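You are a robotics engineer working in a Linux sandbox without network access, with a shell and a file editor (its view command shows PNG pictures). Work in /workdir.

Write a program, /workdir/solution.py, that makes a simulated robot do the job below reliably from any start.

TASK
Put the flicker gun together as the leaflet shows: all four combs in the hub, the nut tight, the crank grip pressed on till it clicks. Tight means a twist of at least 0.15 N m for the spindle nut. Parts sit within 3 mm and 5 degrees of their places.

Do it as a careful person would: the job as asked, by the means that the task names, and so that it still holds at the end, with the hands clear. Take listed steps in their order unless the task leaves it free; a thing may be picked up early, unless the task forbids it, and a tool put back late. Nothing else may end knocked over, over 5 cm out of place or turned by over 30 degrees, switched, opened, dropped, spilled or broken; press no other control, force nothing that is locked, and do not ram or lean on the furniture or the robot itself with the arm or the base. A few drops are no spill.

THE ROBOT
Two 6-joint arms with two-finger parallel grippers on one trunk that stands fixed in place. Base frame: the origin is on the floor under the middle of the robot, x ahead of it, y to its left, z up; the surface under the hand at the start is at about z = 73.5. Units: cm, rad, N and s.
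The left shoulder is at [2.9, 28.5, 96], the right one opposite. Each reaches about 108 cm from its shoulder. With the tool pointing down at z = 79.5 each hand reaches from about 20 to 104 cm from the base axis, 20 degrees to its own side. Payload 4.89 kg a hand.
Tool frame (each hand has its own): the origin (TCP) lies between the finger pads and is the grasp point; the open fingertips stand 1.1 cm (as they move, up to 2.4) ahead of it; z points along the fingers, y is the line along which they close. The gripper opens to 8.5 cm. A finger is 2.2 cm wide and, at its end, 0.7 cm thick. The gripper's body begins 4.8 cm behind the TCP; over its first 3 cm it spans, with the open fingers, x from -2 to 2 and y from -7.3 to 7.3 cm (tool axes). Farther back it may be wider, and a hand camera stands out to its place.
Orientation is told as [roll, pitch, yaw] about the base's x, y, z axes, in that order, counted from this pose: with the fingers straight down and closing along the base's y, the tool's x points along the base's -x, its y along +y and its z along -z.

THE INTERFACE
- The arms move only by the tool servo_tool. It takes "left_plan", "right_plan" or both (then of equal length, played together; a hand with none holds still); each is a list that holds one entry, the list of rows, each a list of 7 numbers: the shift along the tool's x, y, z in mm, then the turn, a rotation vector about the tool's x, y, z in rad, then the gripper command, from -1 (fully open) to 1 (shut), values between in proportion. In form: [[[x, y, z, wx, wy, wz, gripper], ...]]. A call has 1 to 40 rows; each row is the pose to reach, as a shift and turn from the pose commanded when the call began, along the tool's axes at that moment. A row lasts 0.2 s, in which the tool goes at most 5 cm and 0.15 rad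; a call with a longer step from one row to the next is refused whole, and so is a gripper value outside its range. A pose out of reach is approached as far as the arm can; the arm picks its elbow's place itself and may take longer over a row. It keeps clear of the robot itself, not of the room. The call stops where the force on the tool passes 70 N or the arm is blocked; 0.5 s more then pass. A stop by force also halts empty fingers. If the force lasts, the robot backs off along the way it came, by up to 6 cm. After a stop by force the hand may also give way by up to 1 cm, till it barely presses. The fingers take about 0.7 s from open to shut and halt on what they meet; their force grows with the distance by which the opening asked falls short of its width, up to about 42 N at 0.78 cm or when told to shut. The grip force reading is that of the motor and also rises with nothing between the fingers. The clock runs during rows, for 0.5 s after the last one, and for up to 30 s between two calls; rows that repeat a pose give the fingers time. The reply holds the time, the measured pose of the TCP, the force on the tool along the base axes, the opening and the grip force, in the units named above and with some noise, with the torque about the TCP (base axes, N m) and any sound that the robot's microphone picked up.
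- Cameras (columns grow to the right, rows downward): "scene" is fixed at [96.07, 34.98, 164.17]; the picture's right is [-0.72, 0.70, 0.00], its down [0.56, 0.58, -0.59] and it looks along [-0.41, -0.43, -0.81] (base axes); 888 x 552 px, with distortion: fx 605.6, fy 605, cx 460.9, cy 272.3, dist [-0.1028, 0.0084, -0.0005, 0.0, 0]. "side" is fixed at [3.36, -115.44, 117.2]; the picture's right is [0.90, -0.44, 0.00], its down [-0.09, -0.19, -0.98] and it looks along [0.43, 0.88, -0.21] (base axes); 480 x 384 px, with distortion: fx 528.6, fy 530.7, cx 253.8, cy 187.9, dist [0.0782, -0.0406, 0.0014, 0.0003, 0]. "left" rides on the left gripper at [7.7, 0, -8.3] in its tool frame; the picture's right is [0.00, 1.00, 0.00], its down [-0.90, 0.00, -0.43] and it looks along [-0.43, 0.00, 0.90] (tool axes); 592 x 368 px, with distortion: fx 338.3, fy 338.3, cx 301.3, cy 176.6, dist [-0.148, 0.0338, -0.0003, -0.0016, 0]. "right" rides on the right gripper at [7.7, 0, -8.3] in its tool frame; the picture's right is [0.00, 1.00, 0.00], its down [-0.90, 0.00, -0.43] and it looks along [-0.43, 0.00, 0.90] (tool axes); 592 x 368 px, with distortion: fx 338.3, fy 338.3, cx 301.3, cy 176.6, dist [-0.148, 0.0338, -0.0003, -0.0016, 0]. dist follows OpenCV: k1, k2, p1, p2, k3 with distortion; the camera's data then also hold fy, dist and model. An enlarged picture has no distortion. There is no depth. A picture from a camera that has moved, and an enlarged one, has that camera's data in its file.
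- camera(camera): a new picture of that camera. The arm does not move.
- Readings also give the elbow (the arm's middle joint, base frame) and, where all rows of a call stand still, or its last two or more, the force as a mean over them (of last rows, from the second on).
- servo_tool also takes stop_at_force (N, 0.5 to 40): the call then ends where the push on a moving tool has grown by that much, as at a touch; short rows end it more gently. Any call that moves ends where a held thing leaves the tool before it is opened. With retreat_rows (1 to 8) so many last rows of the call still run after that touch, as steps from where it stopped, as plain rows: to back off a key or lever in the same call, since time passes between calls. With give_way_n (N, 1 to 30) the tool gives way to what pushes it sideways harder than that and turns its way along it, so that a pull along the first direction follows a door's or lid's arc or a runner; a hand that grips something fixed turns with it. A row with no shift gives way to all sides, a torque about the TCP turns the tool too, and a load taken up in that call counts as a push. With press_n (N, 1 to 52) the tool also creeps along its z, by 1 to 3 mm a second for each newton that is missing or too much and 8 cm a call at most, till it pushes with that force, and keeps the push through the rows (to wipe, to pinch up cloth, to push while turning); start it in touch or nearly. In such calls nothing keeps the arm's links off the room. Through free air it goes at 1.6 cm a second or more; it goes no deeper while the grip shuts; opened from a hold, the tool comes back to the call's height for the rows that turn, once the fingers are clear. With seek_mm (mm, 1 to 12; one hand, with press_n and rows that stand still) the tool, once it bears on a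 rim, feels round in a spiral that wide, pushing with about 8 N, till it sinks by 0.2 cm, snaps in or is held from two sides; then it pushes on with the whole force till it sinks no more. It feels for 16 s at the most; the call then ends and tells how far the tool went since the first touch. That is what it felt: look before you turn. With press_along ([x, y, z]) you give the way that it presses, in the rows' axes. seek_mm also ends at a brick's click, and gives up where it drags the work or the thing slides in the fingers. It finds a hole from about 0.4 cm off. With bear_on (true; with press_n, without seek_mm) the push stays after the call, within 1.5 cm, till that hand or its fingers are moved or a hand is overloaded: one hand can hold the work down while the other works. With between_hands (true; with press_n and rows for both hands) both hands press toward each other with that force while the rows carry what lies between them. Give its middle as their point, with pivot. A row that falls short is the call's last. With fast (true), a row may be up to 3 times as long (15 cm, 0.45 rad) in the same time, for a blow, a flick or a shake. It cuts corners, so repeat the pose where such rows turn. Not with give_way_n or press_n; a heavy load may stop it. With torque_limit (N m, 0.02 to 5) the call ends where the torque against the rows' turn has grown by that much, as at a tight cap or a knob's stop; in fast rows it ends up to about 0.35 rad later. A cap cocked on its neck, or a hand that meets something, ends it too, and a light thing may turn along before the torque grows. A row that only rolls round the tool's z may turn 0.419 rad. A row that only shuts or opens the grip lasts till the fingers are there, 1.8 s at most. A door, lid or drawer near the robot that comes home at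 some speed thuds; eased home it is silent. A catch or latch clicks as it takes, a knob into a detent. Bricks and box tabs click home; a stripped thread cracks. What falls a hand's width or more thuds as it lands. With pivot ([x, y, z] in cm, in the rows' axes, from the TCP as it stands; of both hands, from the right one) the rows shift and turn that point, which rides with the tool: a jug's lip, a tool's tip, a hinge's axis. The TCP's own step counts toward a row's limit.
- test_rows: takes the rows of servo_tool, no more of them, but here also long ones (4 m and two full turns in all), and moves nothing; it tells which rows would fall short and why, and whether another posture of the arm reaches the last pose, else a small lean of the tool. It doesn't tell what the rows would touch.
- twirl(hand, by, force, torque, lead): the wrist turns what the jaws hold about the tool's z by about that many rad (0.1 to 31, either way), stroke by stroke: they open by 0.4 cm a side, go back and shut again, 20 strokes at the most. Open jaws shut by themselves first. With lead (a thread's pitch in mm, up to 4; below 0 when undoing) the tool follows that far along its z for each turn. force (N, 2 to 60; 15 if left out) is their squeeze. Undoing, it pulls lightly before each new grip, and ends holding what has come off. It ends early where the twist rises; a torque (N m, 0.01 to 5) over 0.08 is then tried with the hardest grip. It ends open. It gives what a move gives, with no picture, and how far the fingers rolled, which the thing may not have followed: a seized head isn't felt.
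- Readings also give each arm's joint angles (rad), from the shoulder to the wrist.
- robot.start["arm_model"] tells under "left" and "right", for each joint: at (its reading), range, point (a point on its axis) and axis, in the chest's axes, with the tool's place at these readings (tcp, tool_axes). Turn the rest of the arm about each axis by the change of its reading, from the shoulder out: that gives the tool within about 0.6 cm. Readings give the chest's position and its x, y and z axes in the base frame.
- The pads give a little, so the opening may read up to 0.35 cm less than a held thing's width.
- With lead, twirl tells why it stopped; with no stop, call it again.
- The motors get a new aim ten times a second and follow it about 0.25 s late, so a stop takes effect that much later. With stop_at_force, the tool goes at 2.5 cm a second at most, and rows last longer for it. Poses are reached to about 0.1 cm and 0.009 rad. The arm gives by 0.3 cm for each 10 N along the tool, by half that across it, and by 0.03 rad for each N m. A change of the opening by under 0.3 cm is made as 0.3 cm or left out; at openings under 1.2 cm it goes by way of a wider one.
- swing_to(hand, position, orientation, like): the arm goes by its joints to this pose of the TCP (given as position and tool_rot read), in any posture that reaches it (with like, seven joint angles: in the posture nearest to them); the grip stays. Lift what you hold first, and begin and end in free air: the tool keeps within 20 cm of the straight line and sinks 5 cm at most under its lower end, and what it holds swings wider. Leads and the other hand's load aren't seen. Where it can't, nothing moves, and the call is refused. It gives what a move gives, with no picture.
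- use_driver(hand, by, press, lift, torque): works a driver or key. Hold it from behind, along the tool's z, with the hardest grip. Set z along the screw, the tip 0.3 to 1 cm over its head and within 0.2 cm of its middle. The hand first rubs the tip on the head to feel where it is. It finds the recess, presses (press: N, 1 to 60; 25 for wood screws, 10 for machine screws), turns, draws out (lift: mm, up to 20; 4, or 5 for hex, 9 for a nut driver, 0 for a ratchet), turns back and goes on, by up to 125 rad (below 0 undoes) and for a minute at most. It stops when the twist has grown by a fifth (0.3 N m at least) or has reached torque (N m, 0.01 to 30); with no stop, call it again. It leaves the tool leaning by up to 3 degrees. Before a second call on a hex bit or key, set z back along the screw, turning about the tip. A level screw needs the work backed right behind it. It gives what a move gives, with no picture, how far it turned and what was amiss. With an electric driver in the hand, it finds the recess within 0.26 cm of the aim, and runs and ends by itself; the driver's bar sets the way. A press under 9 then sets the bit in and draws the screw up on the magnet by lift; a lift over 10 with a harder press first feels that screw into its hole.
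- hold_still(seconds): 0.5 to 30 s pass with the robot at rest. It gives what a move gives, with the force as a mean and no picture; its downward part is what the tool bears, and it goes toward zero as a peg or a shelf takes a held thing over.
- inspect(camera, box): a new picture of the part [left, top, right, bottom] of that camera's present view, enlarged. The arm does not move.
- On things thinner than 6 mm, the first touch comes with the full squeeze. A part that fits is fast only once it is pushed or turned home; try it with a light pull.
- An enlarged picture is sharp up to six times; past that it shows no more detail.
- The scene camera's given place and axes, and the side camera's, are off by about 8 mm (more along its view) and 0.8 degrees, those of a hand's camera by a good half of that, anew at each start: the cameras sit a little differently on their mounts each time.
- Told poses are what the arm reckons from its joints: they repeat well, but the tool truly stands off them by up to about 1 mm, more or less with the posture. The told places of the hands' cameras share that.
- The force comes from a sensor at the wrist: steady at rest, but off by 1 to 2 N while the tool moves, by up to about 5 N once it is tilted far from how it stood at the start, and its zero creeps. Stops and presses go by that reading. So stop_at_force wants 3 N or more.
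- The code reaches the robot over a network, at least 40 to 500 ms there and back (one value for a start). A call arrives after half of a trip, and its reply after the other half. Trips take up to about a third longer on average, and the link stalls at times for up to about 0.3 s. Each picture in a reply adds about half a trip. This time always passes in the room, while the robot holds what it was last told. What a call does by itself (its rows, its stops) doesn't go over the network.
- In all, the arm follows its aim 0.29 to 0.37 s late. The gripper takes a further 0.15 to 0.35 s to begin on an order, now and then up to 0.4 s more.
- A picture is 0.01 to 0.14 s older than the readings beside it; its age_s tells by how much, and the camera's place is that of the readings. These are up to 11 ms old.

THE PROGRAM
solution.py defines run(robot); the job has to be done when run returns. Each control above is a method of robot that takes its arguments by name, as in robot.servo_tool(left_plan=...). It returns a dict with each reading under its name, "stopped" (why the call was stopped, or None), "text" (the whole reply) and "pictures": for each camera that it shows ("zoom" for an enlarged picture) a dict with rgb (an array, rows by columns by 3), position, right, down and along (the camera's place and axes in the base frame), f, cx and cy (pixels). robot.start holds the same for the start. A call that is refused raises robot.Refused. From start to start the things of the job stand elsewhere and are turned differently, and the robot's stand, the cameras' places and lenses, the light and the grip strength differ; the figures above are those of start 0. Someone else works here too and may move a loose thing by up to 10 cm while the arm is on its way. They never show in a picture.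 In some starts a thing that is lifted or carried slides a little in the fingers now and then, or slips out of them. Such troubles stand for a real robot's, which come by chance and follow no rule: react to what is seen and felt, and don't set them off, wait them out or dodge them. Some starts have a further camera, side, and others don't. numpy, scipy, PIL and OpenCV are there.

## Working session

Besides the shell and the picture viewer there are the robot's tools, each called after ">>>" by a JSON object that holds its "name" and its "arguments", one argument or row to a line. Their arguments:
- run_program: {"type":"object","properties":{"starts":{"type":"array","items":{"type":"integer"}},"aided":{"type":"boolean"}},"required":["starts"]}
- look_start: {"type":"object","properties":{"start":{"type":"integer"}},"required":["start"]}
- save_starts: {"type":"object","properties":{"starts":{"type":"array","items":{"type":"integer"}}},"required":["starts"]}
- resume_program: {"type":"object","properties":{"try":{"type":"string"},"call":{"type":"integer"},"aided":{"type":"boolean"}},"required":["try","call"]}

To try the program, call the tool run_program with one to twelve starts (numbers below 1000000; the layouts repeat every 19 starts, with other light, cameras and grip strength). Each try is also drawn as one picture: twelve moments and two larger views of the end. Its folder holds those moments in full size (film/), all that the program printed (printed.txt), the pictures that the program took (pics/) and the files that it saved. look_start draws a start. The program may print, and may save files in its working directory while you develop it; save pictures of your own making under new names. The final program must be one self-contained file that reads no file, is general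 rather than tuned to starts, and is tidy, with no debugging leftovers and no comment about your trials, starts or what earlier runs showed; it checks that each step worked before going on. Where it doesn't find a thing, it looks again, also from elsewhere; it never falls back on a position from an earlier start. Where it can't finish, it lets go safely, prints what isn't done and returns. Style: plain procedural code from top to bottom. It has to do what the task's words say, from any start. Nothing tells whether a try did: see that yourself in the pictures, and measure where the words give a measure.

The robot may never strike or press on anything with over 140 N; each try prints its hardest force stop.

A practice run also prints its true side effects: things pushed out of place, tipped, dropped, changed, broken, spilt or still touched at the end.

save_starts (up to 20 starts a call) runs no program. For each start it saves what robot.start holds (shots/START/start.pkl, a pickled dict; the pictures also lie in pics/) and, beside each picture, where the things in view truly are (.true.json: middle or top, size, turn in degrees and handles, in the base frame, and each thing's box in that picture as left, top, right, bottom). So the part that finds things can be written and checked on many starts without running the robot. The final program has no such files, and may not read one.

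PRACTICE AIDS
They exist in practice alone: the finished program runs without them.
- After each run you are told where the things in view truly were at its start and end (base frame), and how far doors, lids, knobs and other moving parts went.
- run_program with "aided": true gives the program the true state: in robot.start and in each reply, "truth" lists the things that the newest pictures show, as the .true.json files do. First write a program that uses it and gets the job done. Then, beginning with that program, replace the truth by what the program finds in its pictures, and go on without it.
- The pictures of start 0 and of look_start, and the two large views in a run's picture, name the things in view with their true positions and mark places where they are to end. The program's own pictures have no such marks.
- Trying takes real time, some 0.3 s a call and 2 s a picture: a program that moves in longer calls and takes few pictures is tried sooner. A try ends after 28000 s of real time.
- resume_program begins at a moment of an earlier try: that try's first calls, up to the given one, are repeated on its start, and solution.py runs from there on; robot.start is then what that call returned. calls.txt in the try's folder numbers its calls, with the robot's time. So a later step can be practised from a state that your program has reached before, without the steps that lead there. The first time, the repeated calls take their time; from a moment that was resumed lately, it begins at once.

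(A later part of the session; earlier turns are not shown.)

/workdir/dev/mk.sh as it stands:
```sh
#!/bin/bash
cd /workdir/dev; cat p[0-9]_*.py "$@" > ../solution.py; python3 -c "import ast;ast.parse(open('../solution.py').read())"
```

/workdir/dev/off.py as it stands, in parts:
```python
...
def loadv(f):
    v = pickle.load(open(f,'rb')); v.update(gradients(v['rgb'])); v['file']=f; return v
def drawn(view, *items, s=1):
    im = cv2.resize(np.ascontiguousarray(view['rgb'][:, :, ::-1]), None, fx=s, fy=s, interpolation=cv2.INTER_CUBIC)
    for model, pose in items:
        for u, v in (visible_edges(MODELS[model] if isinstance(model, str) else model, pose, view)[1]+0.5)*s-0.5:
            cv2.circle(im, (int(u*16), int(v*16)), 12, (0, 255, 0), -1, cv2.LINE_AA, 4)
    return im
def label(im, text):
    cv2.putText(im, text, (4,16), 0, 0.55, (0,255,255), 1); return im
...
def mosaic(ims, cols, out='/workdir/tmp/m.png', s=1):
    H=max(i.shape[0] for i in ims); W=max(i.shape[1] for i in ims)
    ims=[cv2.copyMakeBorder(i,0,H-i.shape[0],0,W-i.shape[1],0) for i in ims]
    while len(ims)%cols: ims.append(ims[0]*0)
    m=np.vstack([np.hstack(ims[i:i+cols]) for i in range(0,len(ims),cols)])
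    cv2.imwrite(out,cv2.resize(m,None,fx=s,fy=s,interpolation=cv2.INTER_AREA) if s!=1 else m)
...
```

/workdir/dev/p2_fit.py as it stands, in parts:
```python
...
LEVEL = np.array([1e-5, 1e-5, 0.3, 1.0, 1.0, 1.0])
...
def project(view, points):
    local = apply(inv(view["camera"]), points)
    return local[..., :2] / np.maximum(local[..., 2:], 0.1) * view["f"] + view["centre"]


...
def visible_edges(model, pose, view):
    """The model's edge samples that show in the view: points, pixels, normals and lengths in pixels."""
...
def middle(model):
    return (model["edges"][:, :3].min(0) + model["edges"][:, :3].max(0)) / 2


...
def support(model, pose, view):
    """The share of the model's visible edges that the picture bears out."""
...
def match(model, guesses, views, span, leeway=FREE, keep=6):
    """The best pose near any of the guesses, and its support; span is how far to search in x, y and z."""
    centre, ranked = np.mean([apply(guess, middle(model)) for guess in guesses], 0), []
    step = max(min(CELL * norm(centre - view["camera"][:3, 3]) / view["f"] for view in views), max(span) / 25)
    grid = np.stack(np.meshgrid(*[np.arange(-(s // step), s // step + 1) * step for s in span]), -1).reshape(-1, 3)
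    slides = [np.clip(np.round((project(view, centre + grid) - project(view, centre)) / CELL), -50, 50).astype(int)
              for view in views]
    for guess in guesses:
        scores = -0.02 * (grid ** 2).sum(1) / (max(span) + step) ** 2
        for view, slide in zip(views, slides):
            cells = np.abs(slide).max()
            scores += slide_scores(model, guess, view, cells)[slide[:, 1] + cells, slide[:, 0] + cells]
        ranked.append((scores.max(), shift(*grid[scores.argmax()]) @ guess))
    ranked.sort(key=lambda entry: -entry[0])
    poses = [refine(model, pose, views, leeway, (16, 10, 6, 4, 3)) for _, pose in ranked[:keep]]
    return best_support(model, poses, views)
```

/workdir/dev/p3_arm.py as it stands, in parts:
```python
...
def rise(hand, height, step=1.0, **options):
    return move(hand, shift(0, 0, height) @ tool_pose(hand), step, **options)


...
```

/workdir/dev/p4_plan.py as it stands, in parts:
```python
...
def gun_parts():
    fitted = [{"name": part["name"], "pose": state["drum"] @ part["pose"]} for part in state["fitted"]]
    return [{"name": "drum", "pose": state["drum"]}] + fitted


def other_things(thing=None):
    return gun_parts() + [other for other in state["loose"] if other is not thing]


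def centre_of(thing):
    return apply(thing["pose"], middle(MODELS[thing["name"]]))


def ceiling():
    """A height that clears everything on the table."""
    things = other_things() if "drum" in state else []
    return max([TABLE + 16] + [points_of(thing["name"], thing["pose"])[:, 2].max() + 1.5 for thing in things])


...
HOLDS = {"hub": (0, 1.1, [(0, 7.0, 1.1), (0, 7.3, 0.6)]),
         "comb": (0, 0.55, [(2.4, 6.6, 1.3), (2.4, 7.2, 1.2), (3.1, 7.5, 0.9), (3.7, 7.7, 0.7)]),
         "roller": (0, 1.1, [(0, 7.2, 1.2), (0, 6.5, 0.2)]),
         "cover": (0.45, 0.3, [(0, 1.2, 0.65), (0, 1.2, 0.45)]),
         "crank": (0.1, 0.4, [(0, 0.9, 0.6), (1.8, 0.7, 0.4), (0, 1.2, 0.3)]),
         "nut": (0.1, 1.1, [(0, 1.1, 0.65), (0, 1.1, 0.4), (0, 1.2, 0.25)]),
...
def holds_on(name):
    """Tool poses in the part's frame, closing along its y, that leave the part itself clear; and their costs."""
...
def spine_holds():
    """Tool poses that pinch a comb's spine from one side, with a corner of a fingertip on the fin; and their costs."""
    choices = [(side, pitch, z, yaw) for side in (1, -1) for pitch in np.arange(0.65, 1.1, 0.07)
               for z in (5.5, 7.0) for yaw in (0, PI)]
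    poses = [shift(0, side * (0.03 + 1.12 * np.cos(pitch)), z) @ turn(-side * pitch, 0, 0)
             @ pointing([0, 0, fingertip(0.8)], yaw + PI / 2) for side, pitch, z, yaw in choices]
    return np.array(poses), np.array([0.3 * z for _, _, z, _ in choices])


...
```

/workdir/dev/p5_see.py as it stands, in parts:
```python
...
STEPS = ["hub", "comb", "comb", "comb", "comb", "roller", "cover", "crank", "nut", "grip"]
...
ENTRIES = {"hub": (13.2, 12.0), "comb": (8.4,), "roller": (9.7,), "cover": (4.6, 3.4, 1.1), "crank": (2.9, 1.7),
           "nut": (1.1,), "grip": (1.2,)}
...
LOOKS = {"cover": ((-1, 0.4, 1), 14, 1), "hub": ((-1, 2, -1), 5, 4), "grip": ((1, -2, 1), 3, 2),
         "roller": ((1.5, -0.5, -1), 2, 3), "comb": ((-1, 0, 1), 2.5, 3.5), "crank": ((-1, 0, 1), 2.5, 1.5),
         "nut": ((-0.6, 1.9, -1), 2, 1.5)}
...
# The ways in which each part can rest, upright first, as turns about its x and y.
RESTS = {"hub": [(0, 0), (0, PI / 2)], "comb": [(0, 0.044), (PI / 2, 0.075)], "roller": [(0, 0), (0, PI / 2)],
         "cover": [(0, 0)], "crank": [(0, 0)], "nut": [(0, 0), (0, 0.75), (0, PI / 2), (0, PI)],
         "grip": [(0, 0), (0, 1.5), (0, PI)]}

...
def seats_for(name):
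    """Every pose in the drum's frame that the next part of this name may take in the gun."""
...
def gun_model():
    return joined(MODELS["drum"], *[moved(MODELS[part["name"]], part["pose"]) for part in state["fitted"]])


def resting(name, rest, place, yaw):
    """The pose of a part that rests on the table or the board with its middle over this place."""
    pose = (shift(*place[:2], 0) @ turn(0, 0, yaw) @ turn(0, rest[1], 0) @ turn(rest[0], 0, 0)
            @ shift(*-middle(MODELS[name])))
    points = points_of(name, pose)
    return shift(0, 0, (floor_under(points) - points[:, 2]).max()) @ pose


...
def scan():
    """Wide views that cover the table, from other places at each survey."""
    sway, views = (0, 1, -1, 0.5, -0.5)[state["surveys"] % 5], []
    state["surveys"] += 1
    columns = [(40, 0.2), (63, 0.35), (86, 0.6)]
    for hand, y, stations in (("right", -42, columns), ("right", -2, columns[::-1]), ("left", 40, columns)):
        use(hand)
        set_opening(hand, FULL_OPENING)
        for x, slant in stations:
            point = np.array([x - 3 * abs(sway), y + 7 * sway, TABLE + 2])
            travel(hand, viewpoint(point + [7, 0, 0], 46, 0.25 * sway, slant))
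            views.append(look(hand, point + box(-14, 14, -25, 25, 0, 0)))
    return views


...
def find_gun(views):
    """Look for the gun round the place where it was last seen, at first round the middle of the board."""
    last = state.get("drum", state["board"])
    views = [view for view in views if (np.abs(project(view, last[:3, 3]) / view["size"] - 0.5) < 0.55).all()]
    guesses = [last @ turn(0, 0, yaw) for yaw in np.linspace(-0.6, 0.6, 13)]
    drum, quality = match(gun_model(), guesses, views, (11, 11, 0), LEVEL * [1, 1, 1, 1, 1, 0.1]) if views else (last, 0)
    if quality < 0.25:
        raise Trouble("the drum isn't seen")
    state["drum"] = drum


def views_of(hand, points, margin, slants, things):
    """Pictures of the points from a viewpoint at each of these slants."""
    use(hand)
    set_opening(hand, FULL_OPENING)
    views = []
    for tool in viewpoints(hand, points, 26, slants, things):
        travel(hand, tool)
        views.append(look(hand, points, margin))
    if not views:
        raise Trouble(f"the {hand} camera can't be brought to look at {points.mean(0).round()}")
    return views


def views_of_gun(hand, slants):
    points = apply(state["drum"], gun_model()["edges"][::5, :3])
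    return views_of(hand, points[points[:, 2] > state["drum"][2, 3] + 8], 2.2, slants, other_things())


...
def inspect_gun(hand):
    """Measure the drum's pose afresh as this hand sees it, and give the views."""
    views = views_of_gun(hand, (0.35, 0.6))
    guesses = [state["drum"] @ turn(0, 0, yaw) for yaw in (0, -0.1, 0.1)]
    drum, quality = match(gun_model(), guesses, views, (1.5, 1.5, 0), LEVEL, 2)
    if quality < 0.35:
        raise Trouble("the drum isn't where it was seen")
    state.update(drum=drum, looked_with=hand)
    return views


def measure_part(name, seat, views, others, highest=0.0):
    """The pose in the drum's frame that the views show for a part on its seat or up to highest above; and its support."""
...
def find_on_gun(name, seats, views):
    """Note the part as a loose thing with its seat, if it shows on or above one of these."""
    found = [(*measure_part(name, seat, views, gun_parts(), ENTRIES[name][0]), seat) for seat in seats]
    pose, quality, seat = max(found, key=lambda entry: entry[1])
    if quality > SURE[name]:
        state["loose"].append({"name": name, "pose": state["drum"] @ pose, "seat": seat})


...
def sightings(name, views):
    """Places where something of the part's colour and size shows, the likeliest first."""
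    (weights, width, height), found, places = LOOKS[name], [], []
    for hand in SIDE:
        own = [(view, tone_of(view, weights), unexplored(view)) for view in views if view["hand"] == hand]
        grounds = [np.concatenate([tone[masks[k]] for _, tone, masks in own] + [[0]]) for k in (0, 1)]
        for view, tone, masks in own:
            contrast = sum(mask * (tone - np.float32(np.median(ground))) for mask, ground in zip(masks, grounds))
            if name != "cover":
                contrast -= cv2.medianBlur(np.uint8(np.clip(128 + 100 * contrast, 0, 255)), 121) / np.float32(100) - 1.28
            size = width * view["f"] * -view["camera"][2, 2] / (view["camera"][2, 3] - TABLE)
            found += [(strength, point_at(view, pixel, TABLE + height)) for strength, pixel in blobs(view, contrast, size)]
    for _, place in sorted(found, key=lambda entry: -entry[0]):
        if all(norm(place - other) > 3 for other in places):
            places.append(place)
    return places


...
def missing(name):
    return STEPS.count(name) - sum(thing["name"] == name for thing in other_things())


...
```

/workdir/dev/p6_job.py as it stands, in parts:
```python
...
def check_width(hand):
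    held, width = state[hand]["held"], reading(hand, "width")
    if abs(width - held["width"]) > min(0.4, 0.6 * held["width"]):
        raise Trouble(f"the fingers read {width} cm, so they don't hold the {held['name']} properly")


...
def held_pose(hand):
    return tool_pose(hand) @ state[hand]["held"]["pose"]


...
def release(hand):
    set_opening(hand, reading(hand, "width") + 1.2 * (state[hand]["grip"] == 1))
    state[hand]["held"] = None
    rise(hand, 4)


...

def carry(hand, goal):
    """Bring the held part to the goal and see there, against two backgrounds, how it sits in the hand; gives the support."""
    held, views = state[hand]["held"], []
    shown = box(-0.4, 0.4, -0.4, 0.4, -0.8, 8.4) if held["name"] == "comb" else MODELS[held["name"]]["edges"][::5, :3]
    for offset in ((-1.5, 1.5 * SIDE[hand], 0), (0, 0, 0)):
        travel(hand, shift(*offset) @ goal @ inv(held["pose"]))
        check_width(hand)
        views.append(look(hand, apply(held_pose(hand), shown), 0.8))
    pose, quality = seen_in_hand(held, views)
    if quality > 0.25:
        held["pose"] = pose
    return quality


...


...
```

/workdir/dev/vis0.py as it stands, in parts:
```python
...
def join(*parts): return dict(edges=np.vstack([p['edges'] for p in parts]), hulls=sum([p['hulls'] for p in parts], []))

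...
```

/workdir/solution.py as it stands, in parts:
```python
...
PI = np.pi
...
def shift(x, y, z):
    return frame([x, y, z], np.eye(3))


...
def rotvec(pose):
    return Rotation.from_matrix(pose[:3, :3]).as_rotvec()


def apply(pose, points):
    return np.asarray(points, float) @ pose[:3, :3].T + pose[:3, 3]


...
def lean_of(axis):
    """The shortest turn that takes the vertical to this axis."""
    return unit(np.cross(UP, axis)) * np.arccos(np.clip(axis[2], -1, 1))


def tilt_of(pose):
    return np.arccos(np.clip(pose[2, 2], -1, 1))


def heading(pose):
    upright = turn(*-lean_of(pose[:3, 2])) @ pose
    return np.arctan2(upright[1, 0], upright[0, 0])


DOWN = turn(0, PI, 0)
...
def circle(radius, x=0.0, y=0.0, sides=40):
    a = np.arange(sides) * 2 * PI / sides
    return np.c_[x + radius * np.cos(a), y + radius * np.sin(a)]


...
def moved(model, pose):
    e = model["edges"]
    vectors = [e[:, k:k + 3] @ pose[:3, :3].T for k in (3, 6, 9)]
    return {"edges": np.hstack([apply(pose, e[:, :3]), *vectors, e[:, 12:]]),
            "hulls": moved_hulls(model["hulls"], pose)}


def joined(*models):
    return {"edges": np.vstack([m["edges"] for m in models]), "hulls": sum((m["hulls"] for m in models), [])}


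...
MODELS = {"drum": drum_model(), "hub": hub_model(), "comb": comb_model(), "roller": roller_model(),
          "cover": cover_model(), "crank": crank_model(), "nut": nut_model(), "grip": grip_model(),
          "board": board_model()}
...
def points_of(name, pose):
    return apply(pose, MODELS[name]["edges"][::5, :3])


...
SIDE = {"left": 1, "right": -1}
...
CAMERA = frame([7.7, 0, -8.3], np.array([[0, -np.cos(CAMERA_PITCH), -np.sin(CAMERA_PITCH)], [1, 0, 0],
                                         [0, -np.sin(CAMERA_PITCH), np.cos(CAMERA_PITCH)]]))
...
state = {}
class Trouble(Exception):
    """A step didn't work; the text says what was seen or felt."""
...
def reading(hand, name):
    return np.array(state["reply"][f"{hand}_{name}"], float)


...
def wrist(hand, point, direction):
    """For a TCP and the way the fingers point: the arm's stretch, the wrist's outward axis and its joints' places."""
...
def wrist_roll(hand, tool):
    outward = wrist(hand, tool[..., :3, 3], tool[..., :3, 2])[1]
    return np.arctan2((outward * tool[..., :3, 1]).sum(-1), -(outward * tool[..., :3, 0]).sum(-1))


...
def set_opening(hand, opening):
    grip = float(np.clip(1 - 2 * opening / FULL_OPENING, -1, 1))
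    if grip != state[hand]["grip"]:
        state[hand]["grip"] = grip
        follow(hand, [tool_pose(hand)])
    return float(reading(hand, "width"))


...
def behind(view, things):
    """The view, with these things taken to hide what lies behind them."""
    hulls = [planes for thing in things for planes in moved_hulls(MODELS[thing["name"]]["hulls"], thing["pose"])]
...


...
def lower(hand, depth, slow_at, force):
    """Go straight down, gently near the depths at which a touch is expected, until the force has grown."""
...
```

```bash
def insert(hand, goal, entries, home, tries):
    """Slide the held part down to the goal; where it catches, lift it and try a little aside. Says if it got there."""
    in_hand, height = state[hand]["held"]["pose"], entries[0] + 0.6
    rings = [(0, 0)] + [(0.085 * ring, k * PI / (3 * ring)) for ring in (1, 2) for k in range(6 * ring)]
    if move(hand, shift(0, 0, height) @ goal @ inv(in_hand), 0.5, stop_at_force=6):
        return False
    for count, (radius, angle) in enumerate(rings[:tries]):
        aim = shift(radius * np.cos(angle), radius * np.sin(angle), height) @ goal @ turn(0, 0, 0.03 * (0, 1, -1)[count % 3])
        settle(hand, aim @ inv(in_hand), in_hand[:3, 3])
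        height = sink(hand, goal, entries, home)
        if height < home:
            return True
        height += 0.3
        rise(hand, 0.3)
    return False


def set_down(hand, goal):
    """Stand or lay the held part at this pose, and let go once it is borne."""
    carry(hand, shift(0, 0, 5) @ goal)
    if not insert(hand, goal, (1.8, 0.3) if state[hand]["held"]["width"] < 0.5 else (0.3,), 0.8, 7):
        lower(hand, 6, (0.3,), 4)
    release(hand)


def put_on(hand, seat):
    """Carry the held part over its seat, given in the drum's frame, and slide it on."""
    name = state[hand]["held"]["name"]
    for tries in (7, 7, 19):
        above = state["drum"] @ seat
        above[2, 3] = max(ceiling(), above[2, 3] + ENTRIES[name][0] + 2)
        if carry(hand, above) < 0.25:
            raise Trouble(f"the {name} isn't seen where the fingers should hold it")
        check_seat(hand, seat)
        if insert(hand, state["drum"] @ seat, ENTRIES[name], HOME[name], tries):
            return
        if rise(hand, max(above[2, 3] - held_pose(hand)[2, 3], 0), 0.5, stop_at_force=12):
            del state[hand]["held"]["from"]
            break
    raise Trouble(f"the {name} catches on its way to its seat")


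def screw_on(hand):
    state[hand]["grip"] = None
    for _ in range(5):
        if "torque" in str(call("twirl", hand=hand, by=12, force=20, lead=1.0, torque=0.25)["stopped"]):
            state["tight"] = True
            return
    raise Trouble("the nut doesn't come tight")


def press_on(hand):
    for force in (15, 30, 42, 52):
        if not state["clicked"]:
            follow(hand, [tool_pose(hand)] * 8, press_n=force, press_along=(-tool_pose(hand)[2, :3]).tolist())
    if not state["clicked"]:
        raise Trouble("the grip doesn't click on")


def choose(thing):
    """How to take the part and where to: to a seat if a grasp allows that, otherwise to a better resting place."""
    name = thing["name"]
    seats = [state["drum"] @ seat for seat in ([thing["seat"]] if "seat" in thing else seats_for(name))]
    choice = plan_either_end(thing, seats, ENTRIES[name][0] + 0.5, name == "nut")
    if choice:
        return {**choice, "seat": inv(state["drum"]) @ choice["goal"]}
    place = free_place()
    for rest in RESTS[name][:-1 if name in ("nut", "grip") else None] if "seat" not in thing else []:
        choice = plan_either_end(thing, [resting(name, rest, place, k * PI / 12) for k in range(24)], 5)
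        if choice:
            return choice
    raise Trouble(f"no grasp on the {name} is within reach")


def place_part(thing):
    """Take the part to its seat, by way of a resting place if need be, and make it fast; gives the seat."""
    name = thing["name"]
    for _ in range(3):
        choice = choose(thing)
        hand = choice["hand"]
        if state["looked_with"] != hand:
            inspect_gun(hand)
        take(thing, choice)
        if "seat" in choice:
            break
        lift(hand)
        set_down(hand, choice["goal"])
        thing = {"name": name, "pose": choice["goal"]}
        state["loose"].append(thing)
    else:
        raise Trouble(f"no grasp on the {name} lets it be put on")
    if "seat" not in thing or sink(hand, state["drum"] @ choice["seat"], ENTRIES[name], HOME[name]) > HOME[name]:
        state.update(clicked=False, tight=False)
        lift(hand)
        put_on(hand, choice["seat"])
        del state[hand]["held"]["from"]
    if name == "nut":
        screw_on(hand)
    if name == "grip":
        press_on(hand)
    release(hand)
    return choice["seat"]


def next_part(name):
    things = [thing for thing in state["loose"] if thing["name"] == name]
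    return max(things, key=lambda thing: ("seat" in thing, thing["pose"][0, 3]), default=None)


def is_done(thing):
    """Whether the part is seen to be down on its seat, and was made fast if it has to be."""
    if thing is None or "seat" not in thing:
        return False
    off = inv(state["drum"] @ thing["seat"]) @ thing["pose"]
    fast = {"nut": state["tight"], "grip": state["clicked"]}.get(thing["name"], True)
    return fast and abs(off[2, 3]) < 0.25 and tilt_of(off) < 0.12


def note_fitted(thing, views):
    """Count the part to the gun, and note how each part that shows has settled within its play."""
    state["loose"] = [other for other in state["loose"] if other is not thing]
    state["fitted"].append({"name": thing["name"], "pose": thing["seat"]})
    for index, part in enumerate(state["fitted"]):
        others = gun_parts()
        del others[index + 1]
        pose, quality = measure_part(part["name"], part["pose"], views, others)
        if quality > SURE[part["name"]]:
            part["pose"] = shift(pose[0, 3], pose[1, 3], part["pose"][2, 3]) @ turn(0, 0, heading(pose))


def install(name):
    """Put the next part of this name on the gun, and see that it is on."""
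    thing = next_part(name)
    if thing is None:
        raise Trouble(f"the {name} isn't seen")
    seat = thing["seat"] if is_done(thing) else place_part(thing)
    state["loose"] = [other for other in state["loose"] if "seat" not in other]
    views = inspect_gun(state["looked_with"])
    find_on_gun(name, [seat], views)
    if not is_done(next_part(name)):
        raise Trouble(f"the {name} isn't seen to be down on its seat")
    note_fitted(next_part(name), views)


def let_go(hand):
    """Empty the hand: what it has lifted goes back to where it came from, or else down on what is beneath it."""
    held = state[hand]["held"]
    if not held:
        return
    if state[hand]["grip"] == 1 and reading(hand, "width") > 0.08:
        if "from" in held:
            set_down(hand, held.pop("from"))
            return
        lower(hand, reading(hand, "position")[2] - TABLE, (0,), 4)
    release(hand)


def assemble(name):
    """Install the part; after any trouble, empty the hands, look at everything afresh and try again."""
    state["felt"] = []
    for attempt in range(ATTEMPTS):
        try:
            if attempt or not state["fitted"]:
                for hand in SIDE:
                    let_go(hand)
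                survey(name)
            install(name)
            return True
        except Trouble as trouble:
            print(f"While fitting the {name}: {trouble}.")
    return False


def withdraw(hand):
    for _ in range(3):
        try:
            let_go(hand)
            park(hand)
            return
        except Trouble as trouble:
            print(f"While clearing the {hand} hand: {trouble}.")


def begin(robot):
    state.clear()
    state.update(robot=robot, reply=robot.start, loose=[], fitted=[], felt=[], surveys=0, clicked=False, tight=False)
    for hand in SIDE:
        state[hand] = {"grip": -1.0, "held": None, "mount": CAMERA, "lens": robot.camera(camera=hand)["pictures"][hand],
                       "shoulder": np.array([6.0, 42.0 * SIDE[hand], 96.0])}


def run(robot):
    begin(robot)
    for name in STEPS:
        if not assemble(name):
            break
    for hand in SIDE:
        withdraw(hand)
    left_over = STEPS[len(state["fitted"]):]
    print("Not fitted: " + ", ".join(left_over) + "." if left_over else "The flicker gun is put together.")
E
```

```text
(no output)
```

```bash
cd /workdir/dev
python3 - <<'E'
def edit(f, pairs):
    s=open(f).read()
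    for a,b in pairs:
        assert s.count(a)==1,(f,a,s.count(a))
        s=s.replace(a,b)
    open(f,'w').write(s)
edit('p2_fit.py',[('''    centre, ranked = np.mean(''','''    if not views:
        return guesses[0], 0.0
    centre, ranked = np.mean(''')])
edit('p5_see.py',[
('''def resting(name, rest, place, yaw):''','''def match_gun(guesses, views, span, leeway, keep):
    """The drum's pose and its support, be the next part on the gun or not."""
    name = STEPS[len(state["fitted"])]
    models = [gun_model(), joined(gun_model(), moved(MODELS[name], seats_for(name)[0]))]
    return max((match(model, guesses, views, span, leeway, keep) for model in models), key=lambda found: found[1])


def resting(name, rest, place, yaw):'''),
('''    drum, quality = match(gun_model(), guesses, views, (11, 11, 0), LEVEL * [1, 1, 1, 1, 1, 0.1]) if views else (last, 0)
''','''    drum, quality = match_gun(guesses, views, (11, 11, 0), LEVEL * [1, 1, 1, 1, 1, 0.1], 4)
'''),
('''    if not views:
        raise Trouble(f"the {hand} camera can't be brought to look at {points.mean(0).round()}")
    return views
''','''    return views
'''),
('''    return views_of(hand, points[points[:, 2] > state["drum"][2, 3] + 8], 2.2, slants, other_things())
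''','''    views = views_of(hand, points[points[:, 2] > state["drum"][2, 3] + 8], 2.2, slants, other_things())
    if not views:
        raise Trouble(f"the {hand} camera can't be brought to look at the gun")
    return views
'''),
('match(gun_model(), guesses, views, (1.5, 1.5, 0), LEVEL, 2)','match_gun(guesses, views, (1.5, 1.5, 0), LEVEL, 2)'),
('''        grounds = [np.concatenate([tone[masks[k]] for _, tone, masks in own] + [[0]]) for k in (0, 1)]
''','''        grounds = [np.median(np.concatenate([tone[masks[k]] for _, tone, masks in own] + [[0]])) for k in (0, 1)]
'''),
('np.float32(np.median(ground))','np.float32(ground)'),
('"comb": [(0, 0.044), (PI / 2, 0.075)], "roller"','"comb": [(0, 0.044), (PI / 2, 0.075), (0, -PI / 2)],\n         "roller"'),
('''[(0, 0), (0, PI / 2)],
         "cover": [(0, 0)], "crank": [(0, 0)], "nut": [(0, 0), (0, 0.75), (0, PI / 2), (0, PI)],
         "grip"''','''[(0, 0), (0, PI / 2)], "cover": [(0, 0)], "crank": [(0, 0)],
         "nut": [(0, 0), (0, 0.75), (0, PI / 2), (0, PI)], "grip"'''),
])
edit('p4_plan.py',[('for z in (5.5, 7.0)','for z in (4.5, 6.0)')])
edit('p6_job.py',[
('''    set_opening(hand, reading(hand, "width") + 1.2 * (state[hand]["grip"] == 1))
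''','''    set_opening(hand, max(reading(hand, "width"), state[hand]["held"]["width"]) + 1.1)
'''),
('''    """Bring the held part to the goal and see there, against two backgrounds, how it sits in the hand; gives the support."""
    held, views = state[hand]["held"], []
''','''    """Bring the held part over the goal and see, against two backgrounds, how it sits in the hand; gives the support."""
    held, views = state[hand]["held"], []
    height = ceiling() - points_of(held["name"], goal)[:, 2].min()
'''),
('((-1.5, 1.5 * SIDE[hand], 0), (0, 0, 0))','((-1.5, 1.5 * SIDE[hand], height), (0, 0, height))'),
('goal @ inv(in_hand), 0.5, stop_at_force=6)','goal @ inv(in_hand), 0.5, stop_at_force=8)'),
('carry(hand, shift(0, 0, 5) @ goal)','carry(hand, goal)'),
('''        above = state["drum"] @ seat
        above[2, 3] = max(ceiling(), above[2, 3] + ENTRIES[name][0] + 2)
        if carry(hand, above) < 0.25:''','''        if carry(hand, state["drum"] @ seat) < 0.25:'''),
('rise(hand, max(above[2, 3] - held_pose(hand)[2, 3], 0), 0.5','rise(hand, max(ceiling() - held_pose(hand)[2, 3], 0), 0.5'),
('lower(hand, 6, (0.3,), 4)','lower(hand, 20, (0.3,), 4)'),
('''    for rest in RESTS[name][:-1 if name in ("nut", "grip") else None] if "seat" not in thing else []:
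''','''    for rest in [] if "seat" in thing else RESTS[name]:
'''),
('''and make it fast; gives the seat."""''','''and make it fast."""'''),
('''    release(hand)
    return choice["seat"]
''','''    release(hand)
    state["loose"].append({"name": name, "pose": choice["goal"], "seat": choice["seat"]})
'''),
('''    seat = thing["seat"] if is_done(thing) else place_part(thing)
    state["loose"] = [other for other in state["loose"] if "seat" not in other]
    views = inspect_gun(state["looked_with"])
    find_on_gun(name, [seat], views)
''','''    if not is_done(thing):
        place_part(thing)
    views, thing = inspect_gun(state["looked_with"]), next_part(name)
    forget(thing)
    find_on_gun(name, [thing["seat"]], views)
'''),
('''    state["loose"] = [other for other in state["loose"] if other is not thing]
    check_width(hand)
''','''    forget(thing)
    check_width(hand)
'''),
('''    state["loose"] = [other for other in state["loose"] if other is not thing]
    state["fitted"].append(''','''    forget(thing)
    state["fitted"].append('''),
])
edit('p4_plan.py',[('''def centre_of(thing):''','''def forget(thing):
    state["loose"] = [other for other in state["loose"] if other is not thing]


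def centre_of(thing):''')])
E
cat > dbg.py <<'E'


import pickle, time, json, sys, traceback
DBG = {'n': 0, 't0': time.time(), 'tag': 'x', 'calls': 0}
NAMES = {'slotted hub':'hub','spring comb':'comb','flick roller':'roller','side cover':'cover','crank':'crank','spindle nut':'nut','crank grip':'grip','gun drum':'drum','flicker gun work board':'board'}
def fmt(T):
    return '[%.2f %.2f %.2f] lean %.1f %.1f head %.1f' % (*T[:3, 3], *np.degrees(lean_of(T[:3, 2]))[:2], np.degrees(heading(T)))
def log(*a):
    with open('log.txt', 'a') as f: print('[%.0f|%.0f|c%d]' % (state['reply']['t'], time.time()-DBG['t0'], DBG['calls']), *a, file=f)
def true_things(reply=None):
    t = (reply or state['reply']).get('truth') or []
    return t['things'] if isinstance(t, dict) else t
def tr(name, near=None):
    ts = [(t['centre'], t['yaw'], t['tilt']) for t in true_things() if NAMES.get(t['name']) == name]
    return ts if near is None else sorted(ts, key=lambda t: norm(np.array(t[0]) - near))[:1]
def wrapped(f):
    name = f.__name__[2:]; inner = globals()[name]
    globals()[name] = lambda *a, **k: f(inner, *a, **k)
class Spy:
    def __init__(self, robot): self.robot = robot; self.Refused = robot.Refused; self.start = robot.start
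    def __getattr__(self, control):
        def f(**k):
            DBG['calls'] += 1; r = getattr(self.robot, control)(**k)
            extra = [l for l in r['text'].split('\n') if not l.startswith(('left', 'right', 'chest', 't:'))]
            if control not in ('inspect', 'camera') and extra and not (len(extra) == 1 and 'changed by as much' in extra[0]): log('   >', control, [l[:200] for l in extra], k.get('press_n', ''))
            return r
        return f
_init = Trouble.__init__
def _trouble(self, text): _init(self, text); log('TROUBLE', text, '<', '<'.join(f.name for f in traceback.extract_stack()[-2:-12:-1] if not f.name.startswith(('w_', '<'))))
Trouble.__init__ = _trouble
def callers(): return [f.name for f in traceback.extract_stack()[::-1] if not f.name.startswith(('w_', '<', 'callers'))]
@wrapped
def w_look(inner, hand, *a, **k):
    v = inner(hand, *a, **k); DBG['n'] += 1
    caller = [c for c in callers() if c not in ('views_of', 'views_of_gun', 'close_views')][0]
    v['id'] = 'v%03d_%s_%s' % (DBG['n'], DBG['tag'], caller)
    keep = {k: x for k, x in v.items() if k not in ('gx', 'gy', 'maps')}
    keep.update(truth=true_things(), mount=state[hand]['mount'], held=state[hand]['held'], drum=state.get('drum'), board=state.get('board'), fitted=state['fitted'], loose=state['loose'], width=float(reading(hand, 'width')))
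    pickle.dump(keep, open(v['id'] + '.pkl', 'wb'))
    return v
def draw(model, pose, views, suffix=''):
    for v in views:
        im = np.ascontiguousarray(v['rgb'][:, :, ::-1])
        for x, y in visible_edges(model, pose, v)[1]: cv2.circle(im, (int(x*16), int(y*16)), 11, (0, 255, 0), -1, cv2.LINE_AA, 4)
        cv2.imwrite(v['id'] + suffix + '.jpg', im)
@wrapped
def w_match(inner, model, guesses, views, *a, **k):
    pose, q = inner(model, guesses, views, *a, **k); cs = callers(); caller = cs[cs[0] == 'match_gun']
    if views and caller in ('check_seat', 'take', 'inspect_gun', 'find_gun', 'survey'):
        log('  ', caller, next((n for n, m in MODELS.items() if m is model), 'gun'), 'q %.2f' % q, 'change', fmt(inv(guesses[len(guesses)//2 if caller == 'find_gun' else 0]) @ pose), views[-1]['id'][:4])
        draw(model, pose, views)
    return pose, q
@wrapped
def w_search(inner, name, guesses, views, span):
    pose, q = inner(name, guesses, views, span); c = apply(pose, middle(MODELS[name])); draw(MODELS[name], pose, views)
    log('   search', name, 'q %.2f' % q, 'at', apply(guesses[0], middle(MODELS[name])).round(1), 'centre', c.round(2), 'tilt %.0f' % np.degrees(tilt_of(pose)), 'true', tr(name, c), views[-1]['id'][:4] if views else None); return pose, q
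@wrapped
def w_choose(inner, thing):
    t = time.process_time(); r = inner(thing)
    def d(T): return 'tilt %.0f str %.1f roll %.2f' % (np.degrees(np.arccos(min(1, -T[2,2]))), wrist(r['hand'], T[:3,3], T[:3,2])[0], wrist_roll(r['hand'], T))
    log('   plan', 'direct' if 'seat' in r else 'RELAY ' + fmt(r['goal']), r['hand'], r['kind'], 'cost %.1f' % r['cost'], 'grasp', fmt(r['grasp'] @ DOWN), '| pick', d(r['pose'] @ r['grasp']), '| put', d(r['goal'] @ r['grasp']), 'cpu %.1f' % (time.process_time()-t)); return r
@wrapped
def w_lower(inner, hand, depth, slow, force):
    r = inner(hand, depth, slow, force); held = state[hand]['held']
    where = fmt(held_pose(hand) @ inv(DBG['goal']) @ shift(*DBG['goal'][:3, 3]) - shift(*DBG['goal'][:3, 3]) + np.eye(4)) if held and 'goal' in DBG else reading(hand, 'position')
    log('   lower', bool(r), where, 'F', reading(hand, 'ft_force'), 'w', reading(hand, 'width')); return r
@wrapped
def w_sink(inner, hand, goal, *a, **k):
    DBG['goal'] = goal; return inner(hand, goal, *a, **k)
@wrapped
def w_seen_in_hand(inner, held, views):
    t = time.process_time(); pose, q = inner(held, views); model = MODELS[held['name']]; c = apply(views[-1]['tool'] @ pose, middle(model))
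    for v in views: draw(model, v['tool'] @ pose, [v])
    log('   hold q %.2f' % q, fmt(inv(held['pose']) @ pose), 'w', reading(views[0]['hand'], 'width'), 'believed', c.round(2), tr(held['name'], c), views[-1]['id'][:4], 'cpu %.0f' % (time.process_time()-t)); return pose, q
@wrapped
def w_measure_part(inner, name, seat, views, others, *a):
    pose, q = inner(name, seat, views, others, *a)
    if a: draw(MODELS[name], state['drum'] @ pose, [behind(v, others) for v in views], '_part')
    if a or q > 0: log('   measured' if a else '     again', name, 'q %.2f' % q, fmt(inv(seat) @ pose), tr(name, apply(state['drum'] @ pose, middle(MODELS[name]))) if a else '')
    return pose, q
@wrapped
def w_calibrate(inner, hand):
    inner(hand); m = inv(CAMERA) @ state[hand]['mount']; log('calibrated', hand, m[:3,3].round(2), np.degrees(rotvec(m)).round(2), 'drum', fmt(state['drum']), tr('drum'))
@wrapped
def w_survey(inner, name):
    DBG['tag'] = 'survey'; inner(name); DBG['tag'] = name; save_state()
    log('surveyed', 'board', fmt(state['board']), 'missing', [n for n in LOOKS if missing(n)])
@wrapped
def w_assemble(inner, name):
    DBG['tag'] = name; save_state(); log('==', name); return inner(name)
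def save_state():
    keep = {k: v for k, v in state.items() if k not in ('robot', 'reply')}
    pickle.dump(keep, open('state_c%d.pkl' % DBG['calls'], 'wb'))
@wrapped
def w_run(inner, robot):
    try: inner(Spy(robot))
    except Exception: log('CRASH', traceback.format_exc()); print(traceback.format_exc()[-500:])
    log('end', len(state['fitted']))
E
./mk.sh dbg.py; cd ..; python3 -m pyflakes solution.py 2>&1 | head; python3 -c "
exec(open('solution.py').read())
print(spine_holds()[0][0].round(2)); print([ (n,len(holds_on(n)[0])) for n in HOLDS])
"; wc solution.py
```

```text
python3.13: No module named pyflakes
[[-0.   -1.    0.    0.  ]
 [-0.8   0.   -0.61  2.42]
 [ 0.61 -0.   -0.8   6.47]
 [ 0.    0.    0.    1.  ]]
[('hub', 50), ('comb', 104), ('roller', 50), ('cover', 10), ('crank', 38), ('nut', 45), ('grip', 75)]
 1608  9884 76444 solution.py
```

```bash
cd /workdir; wc -l dev/p[0-9]*.py dev/dbg.py | tail -8; rm -f tmp/combs.pkl tmp/combs2.pkl tmp/groups.pkl; cat > tmp/absent.py <<'E'
exec(open('/workdir/dev/off.py').read())
import collections
res=collections.defaultdict(list)
for d in ['runs/011_start%d'%k for k in ((13,0,5,22),(9,11,21,17))[int(sys.argv[1])]]:
    fs=sorted(glob.glob(d+'/*inspect_gun.pkl'))
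    for f,g in zip(fs[::2],fs[1::2]):
        vs=[loadv(f),loadv(g)]; F=vs[0]['fitted']
        if not F or len(F)>10 or [p['name'] for p in F]!=STEPS[:len(F)]: continue
        state.update(drum=vs[0]['drum'],fitted=F[:-1],loose=[])
        t0=time.process_time()
        state['drum'],qg=match_gun([state['drum']],vs,(1.5,1.5,0),LEVEL,2)
        pose,q=measure_part(F[-1]['name'],F[-1]['pose'],vs,gun_parts(),ENTRIES[F[-1]['name']][0])
        res[F[-1]['name'],'present'].append((round(q,2),round((inv(F[-1]['pose'])@pose)[2,3],2),round(qg,2)))
        if len(F)<10:
            state['fitted']=F; n=STEPS[len(F)]
            r=max((measure_part(n,s,vs,gun_parts(),ENTRIES[n][0])[::-1]+(s,) for s in seats_for(n)[:4 if n=='comb' else 1]),key=lambda e:e[0])
            res[n,'absent'].append((round(r[0],2),round((inv(r[2])@r[1])[2,3],1)))
for k in sorted(res): print(k,' '.join('/'.join(str(float(x)) for x in e) for e in res[k]))
E
(OMP_NUM_THREADS=1 python3 tmp/absent.py 0 > tmp/o0 2>&1 &  OMP_NUM_THREADS=1 python3 tmp/absent.py 1 > tmp/o1 2>&1; wait); cat tmp/o0 tmp/o1
```

```text
  276 dev/p1_geom.py
  182 dev/p2_fit.py
  213 dev/p3_arm.py
  200 dev/p4_plan.py
  311 dev/p5_see.py
  328 dev/p6_job.py
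   98 dev/dbg.py
 1608 total
('comb', 'absent') 0.18/4.5 0.25/6.3 0.27/3.3 0.2/3.9 0.16/1.5 0.2/2.7 0.17/0.3 0.15/8.1 0.19/0.3 0.17/0.3 0.19/3.9 0.17/7.2 0.19/3.9 0.23/0.3 0.17/6.9
('comb', 'present') 0.48/0.02/0.83 0.59/0.03/0.8 0.44/-0.01/0.69 0.59/0.03/0.68 0.44/-0.0/0.85 0.52/0.0/0.81 0.47/0.01/0.76 0.48/0.3/0.74 0.52/0.02/0.83 0.52/0.02/0.78 0.51/0.03/0.74 0.55/0.05/0.7 0.51/0.31/0.8 0.4/0.01/0.74
('cover', 'absent') 0.5/-0.1 0.49/-0.1 0.51/-0.2 0.53/-0.2 0.55/-0.2 0.52/-0.1
('cover', 'present') 0.93/-0.0/0.85 0.93/-0.01/0.86 0.88/0.01/0.82
('crank', 'absent') 0.14/0.0 0.14/-0.0 0.14/-0.0
('crank', 'present') 0.67/0.05/0.75 0.67/0.06/0.79 0.63/0.01/0.77
('grip', 'absent') 0.11/0.3 0.14/0.9 0.18/0.0 0.15/0.0 0.1/1.2 0.11/0.0
('hub', 'present') 0.77/-0.01/0.84 0.83/-0.01/0.86 0.8/-0.01/0.86 0.78/-0.01/0.82
('nut', 'absent') 0.15/0.3 0.12/0.3 0.2/0.3
('nut', 'present') 0.85/-0.01/0.79 0.82/-0.01/0.78 0.88/-0.01/0.8 0.85/-0.01/0.79 0.84/-0.01/0.81 0.83/0.0/0.79
('roller', 'absent') 0.11/2.7 0.12/0.9 0.16/2.7
('roller', 'present') 0.9/-0.0/0.66 0.89/-0.0/0.66 0.86/-0.01/0.68 0.84/-0.01/0.71 0.87/-0.01/0.7 0.72/0.0/0.63
('comb', 'absent') 0.18/0.3 0.17/0.3 0.21/3.6 0.19/0.3 0.19/1.5 0.19/0.3 0.2/0.3 0.15/0.9 0.2/5.7 0.25/7.5 0.19/0.3 0.17/1.2 0.2/7.8
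('comb', 'present') 0.5/0.01/0.83 0.52/0.01/0.78 0.55/0.01/0.75 0.57/0.03/0.71 0.56/0.29/0.9 0.41/0.0/0.82 0.49/0.93/0.74 0.44/0.0/0.73 0.56/0.01/0.91 0.48/0.0/0.83 0.53/0.29/0.76 0.57/0.01/0.76
('cover', 'absent') 0.47/-0.1 0.56/-0.1 0.5/-0.1 0.6/-0.1 0.6/-0.1 0.51/-0.1
('cover', 'present') 0.85/0.01/0.75 0.87/0.0/0.73
('crank', 'absent') 0.14/-0.0 0.14/0.0
('crank', 'present') 0.58/0.02/0.72 0.63/0.01/0.67
('grip', 'absent') 0.13/1.2 0.14/0.0 0.16/1.2 0.12/0.0
('hub', 'present') 0.83/-0.01/0.86 0.85/-0.01/0.87 0.87/-0.02/0.88 0.77/0.0/0.84
('nut', 'absent') 0.14/-0.0 0.17/0.0
('nut', 'present') 0.81/-0.03/0.77 0.85/0.0/0.8 0.83/-0.03/0.74 0.86/-0.02/0.71
('roller', 'absent') 0.15/5.1 0.14/0.0 0.16/2.4
('roller', 'present') 0.94/0.0/0.68 0.88/0.01/0.61 0.91/0.0/0.68 0.87/0.0/0.62 0.91/-0.01/0.71 0.89/0.01/0.69
```

```bash
cd /workdir; cat > tmp/absent2.py <<'E'
exec(open('/workdir/dev/off.py').read())
ims=[]
for d in ['runs/011_start%d'%k for k in (0,9,11)]:
    fs=sorted(glob.glob(d+'/*comb_inspect_gun.pkl'))
    for f,g in zip(fs[::2],fs[1::2]):
        vs=[loadv(f),loadv(g)]; F=vs[0]['fitted']
        if F[-1]['name']!='comb': continue
        state.update(drum=vs[0]['drum'],fitted=F[:-1],loose=[])
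        state['drum'],qg=match_gun([state['drum']],vs,(1.5,1.5,0),LEVEL,2)
        pose,q=measure_part('comb',F[-1]['pose'],vs,gun_parts(),1.5)
        p0,q0=measure_part('comb',F[-1]['pose'],vs,gun_parts())
        dz=(inv(F[-1]['pose'])@pose)[2,3]
        print(f,'%.2f %.2f %.2f'%(q,dz,q0))
        if (abs(dz)>0.2 or q<0.45) and len(ims)<6:
            for v in vs:
                v=behind(v,gun_parts()); c=project(v,apply(state['drum']@p0,[2,0,5])).astype(int); x0,y0=np.clip(c-[110,90],0,[372,193])
                im=np.hstack([drawn(v,s=2)[2*y0:2*y0+360,2*x0:2*x0+440],drawn(v,('comb',state['drum']@p0),s=2)[2*y0:2*y0+360,2*x0:2*x0+440]])
                ims.append(label(im,'%.2f %.2f'%(support(MODELS['comb'],state['drum']@p0,v),support(MODELS['comb'],state['drum']@pose,v))))
mosaic(ims,2)
E
python3 tmp/absent2.py
```

```text
runs/011_start0/v030_comb_inspect_gun.pkl 0.44 -0.00 0.44
runs/011_start0/v037_comb_inspect_gun.pkl 0.52 0.00 0.52
runs/011_start0/v044_comb_inspect_gun.pkl 0.47 0.01 0.47
runs/011_start0/v051_comb_inspect_gun.pkl 0.48 0.30 0.46
runs/011_start9/v030_comb_inspect_gun.pkl 0.50 0.01 0.50
runs/011_start9/v037_comb_inspect_gun.pkl 0.52 0.01 0.52
runs/011_start9/v044_comb_inspect_gun.pkl 0.55 0.01 0.55
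runs/011_start9/v051_comb_inspect_gun.pkl 0.57 0.03 0.57
runs/011_start11/v030_comb_inspect_gun.pkl 0.56 0.29 0.53
runs/011_start11/v037_comb_inspect_gun.pkl 0.41 0.00 0.41
runs/011_start11/v044_comb_inspect_gun.pkl 0.49 0.93 0.47
runs/011_start11/v051_comb_inspect_gun.pkl 0.44 0.00 0.44
```

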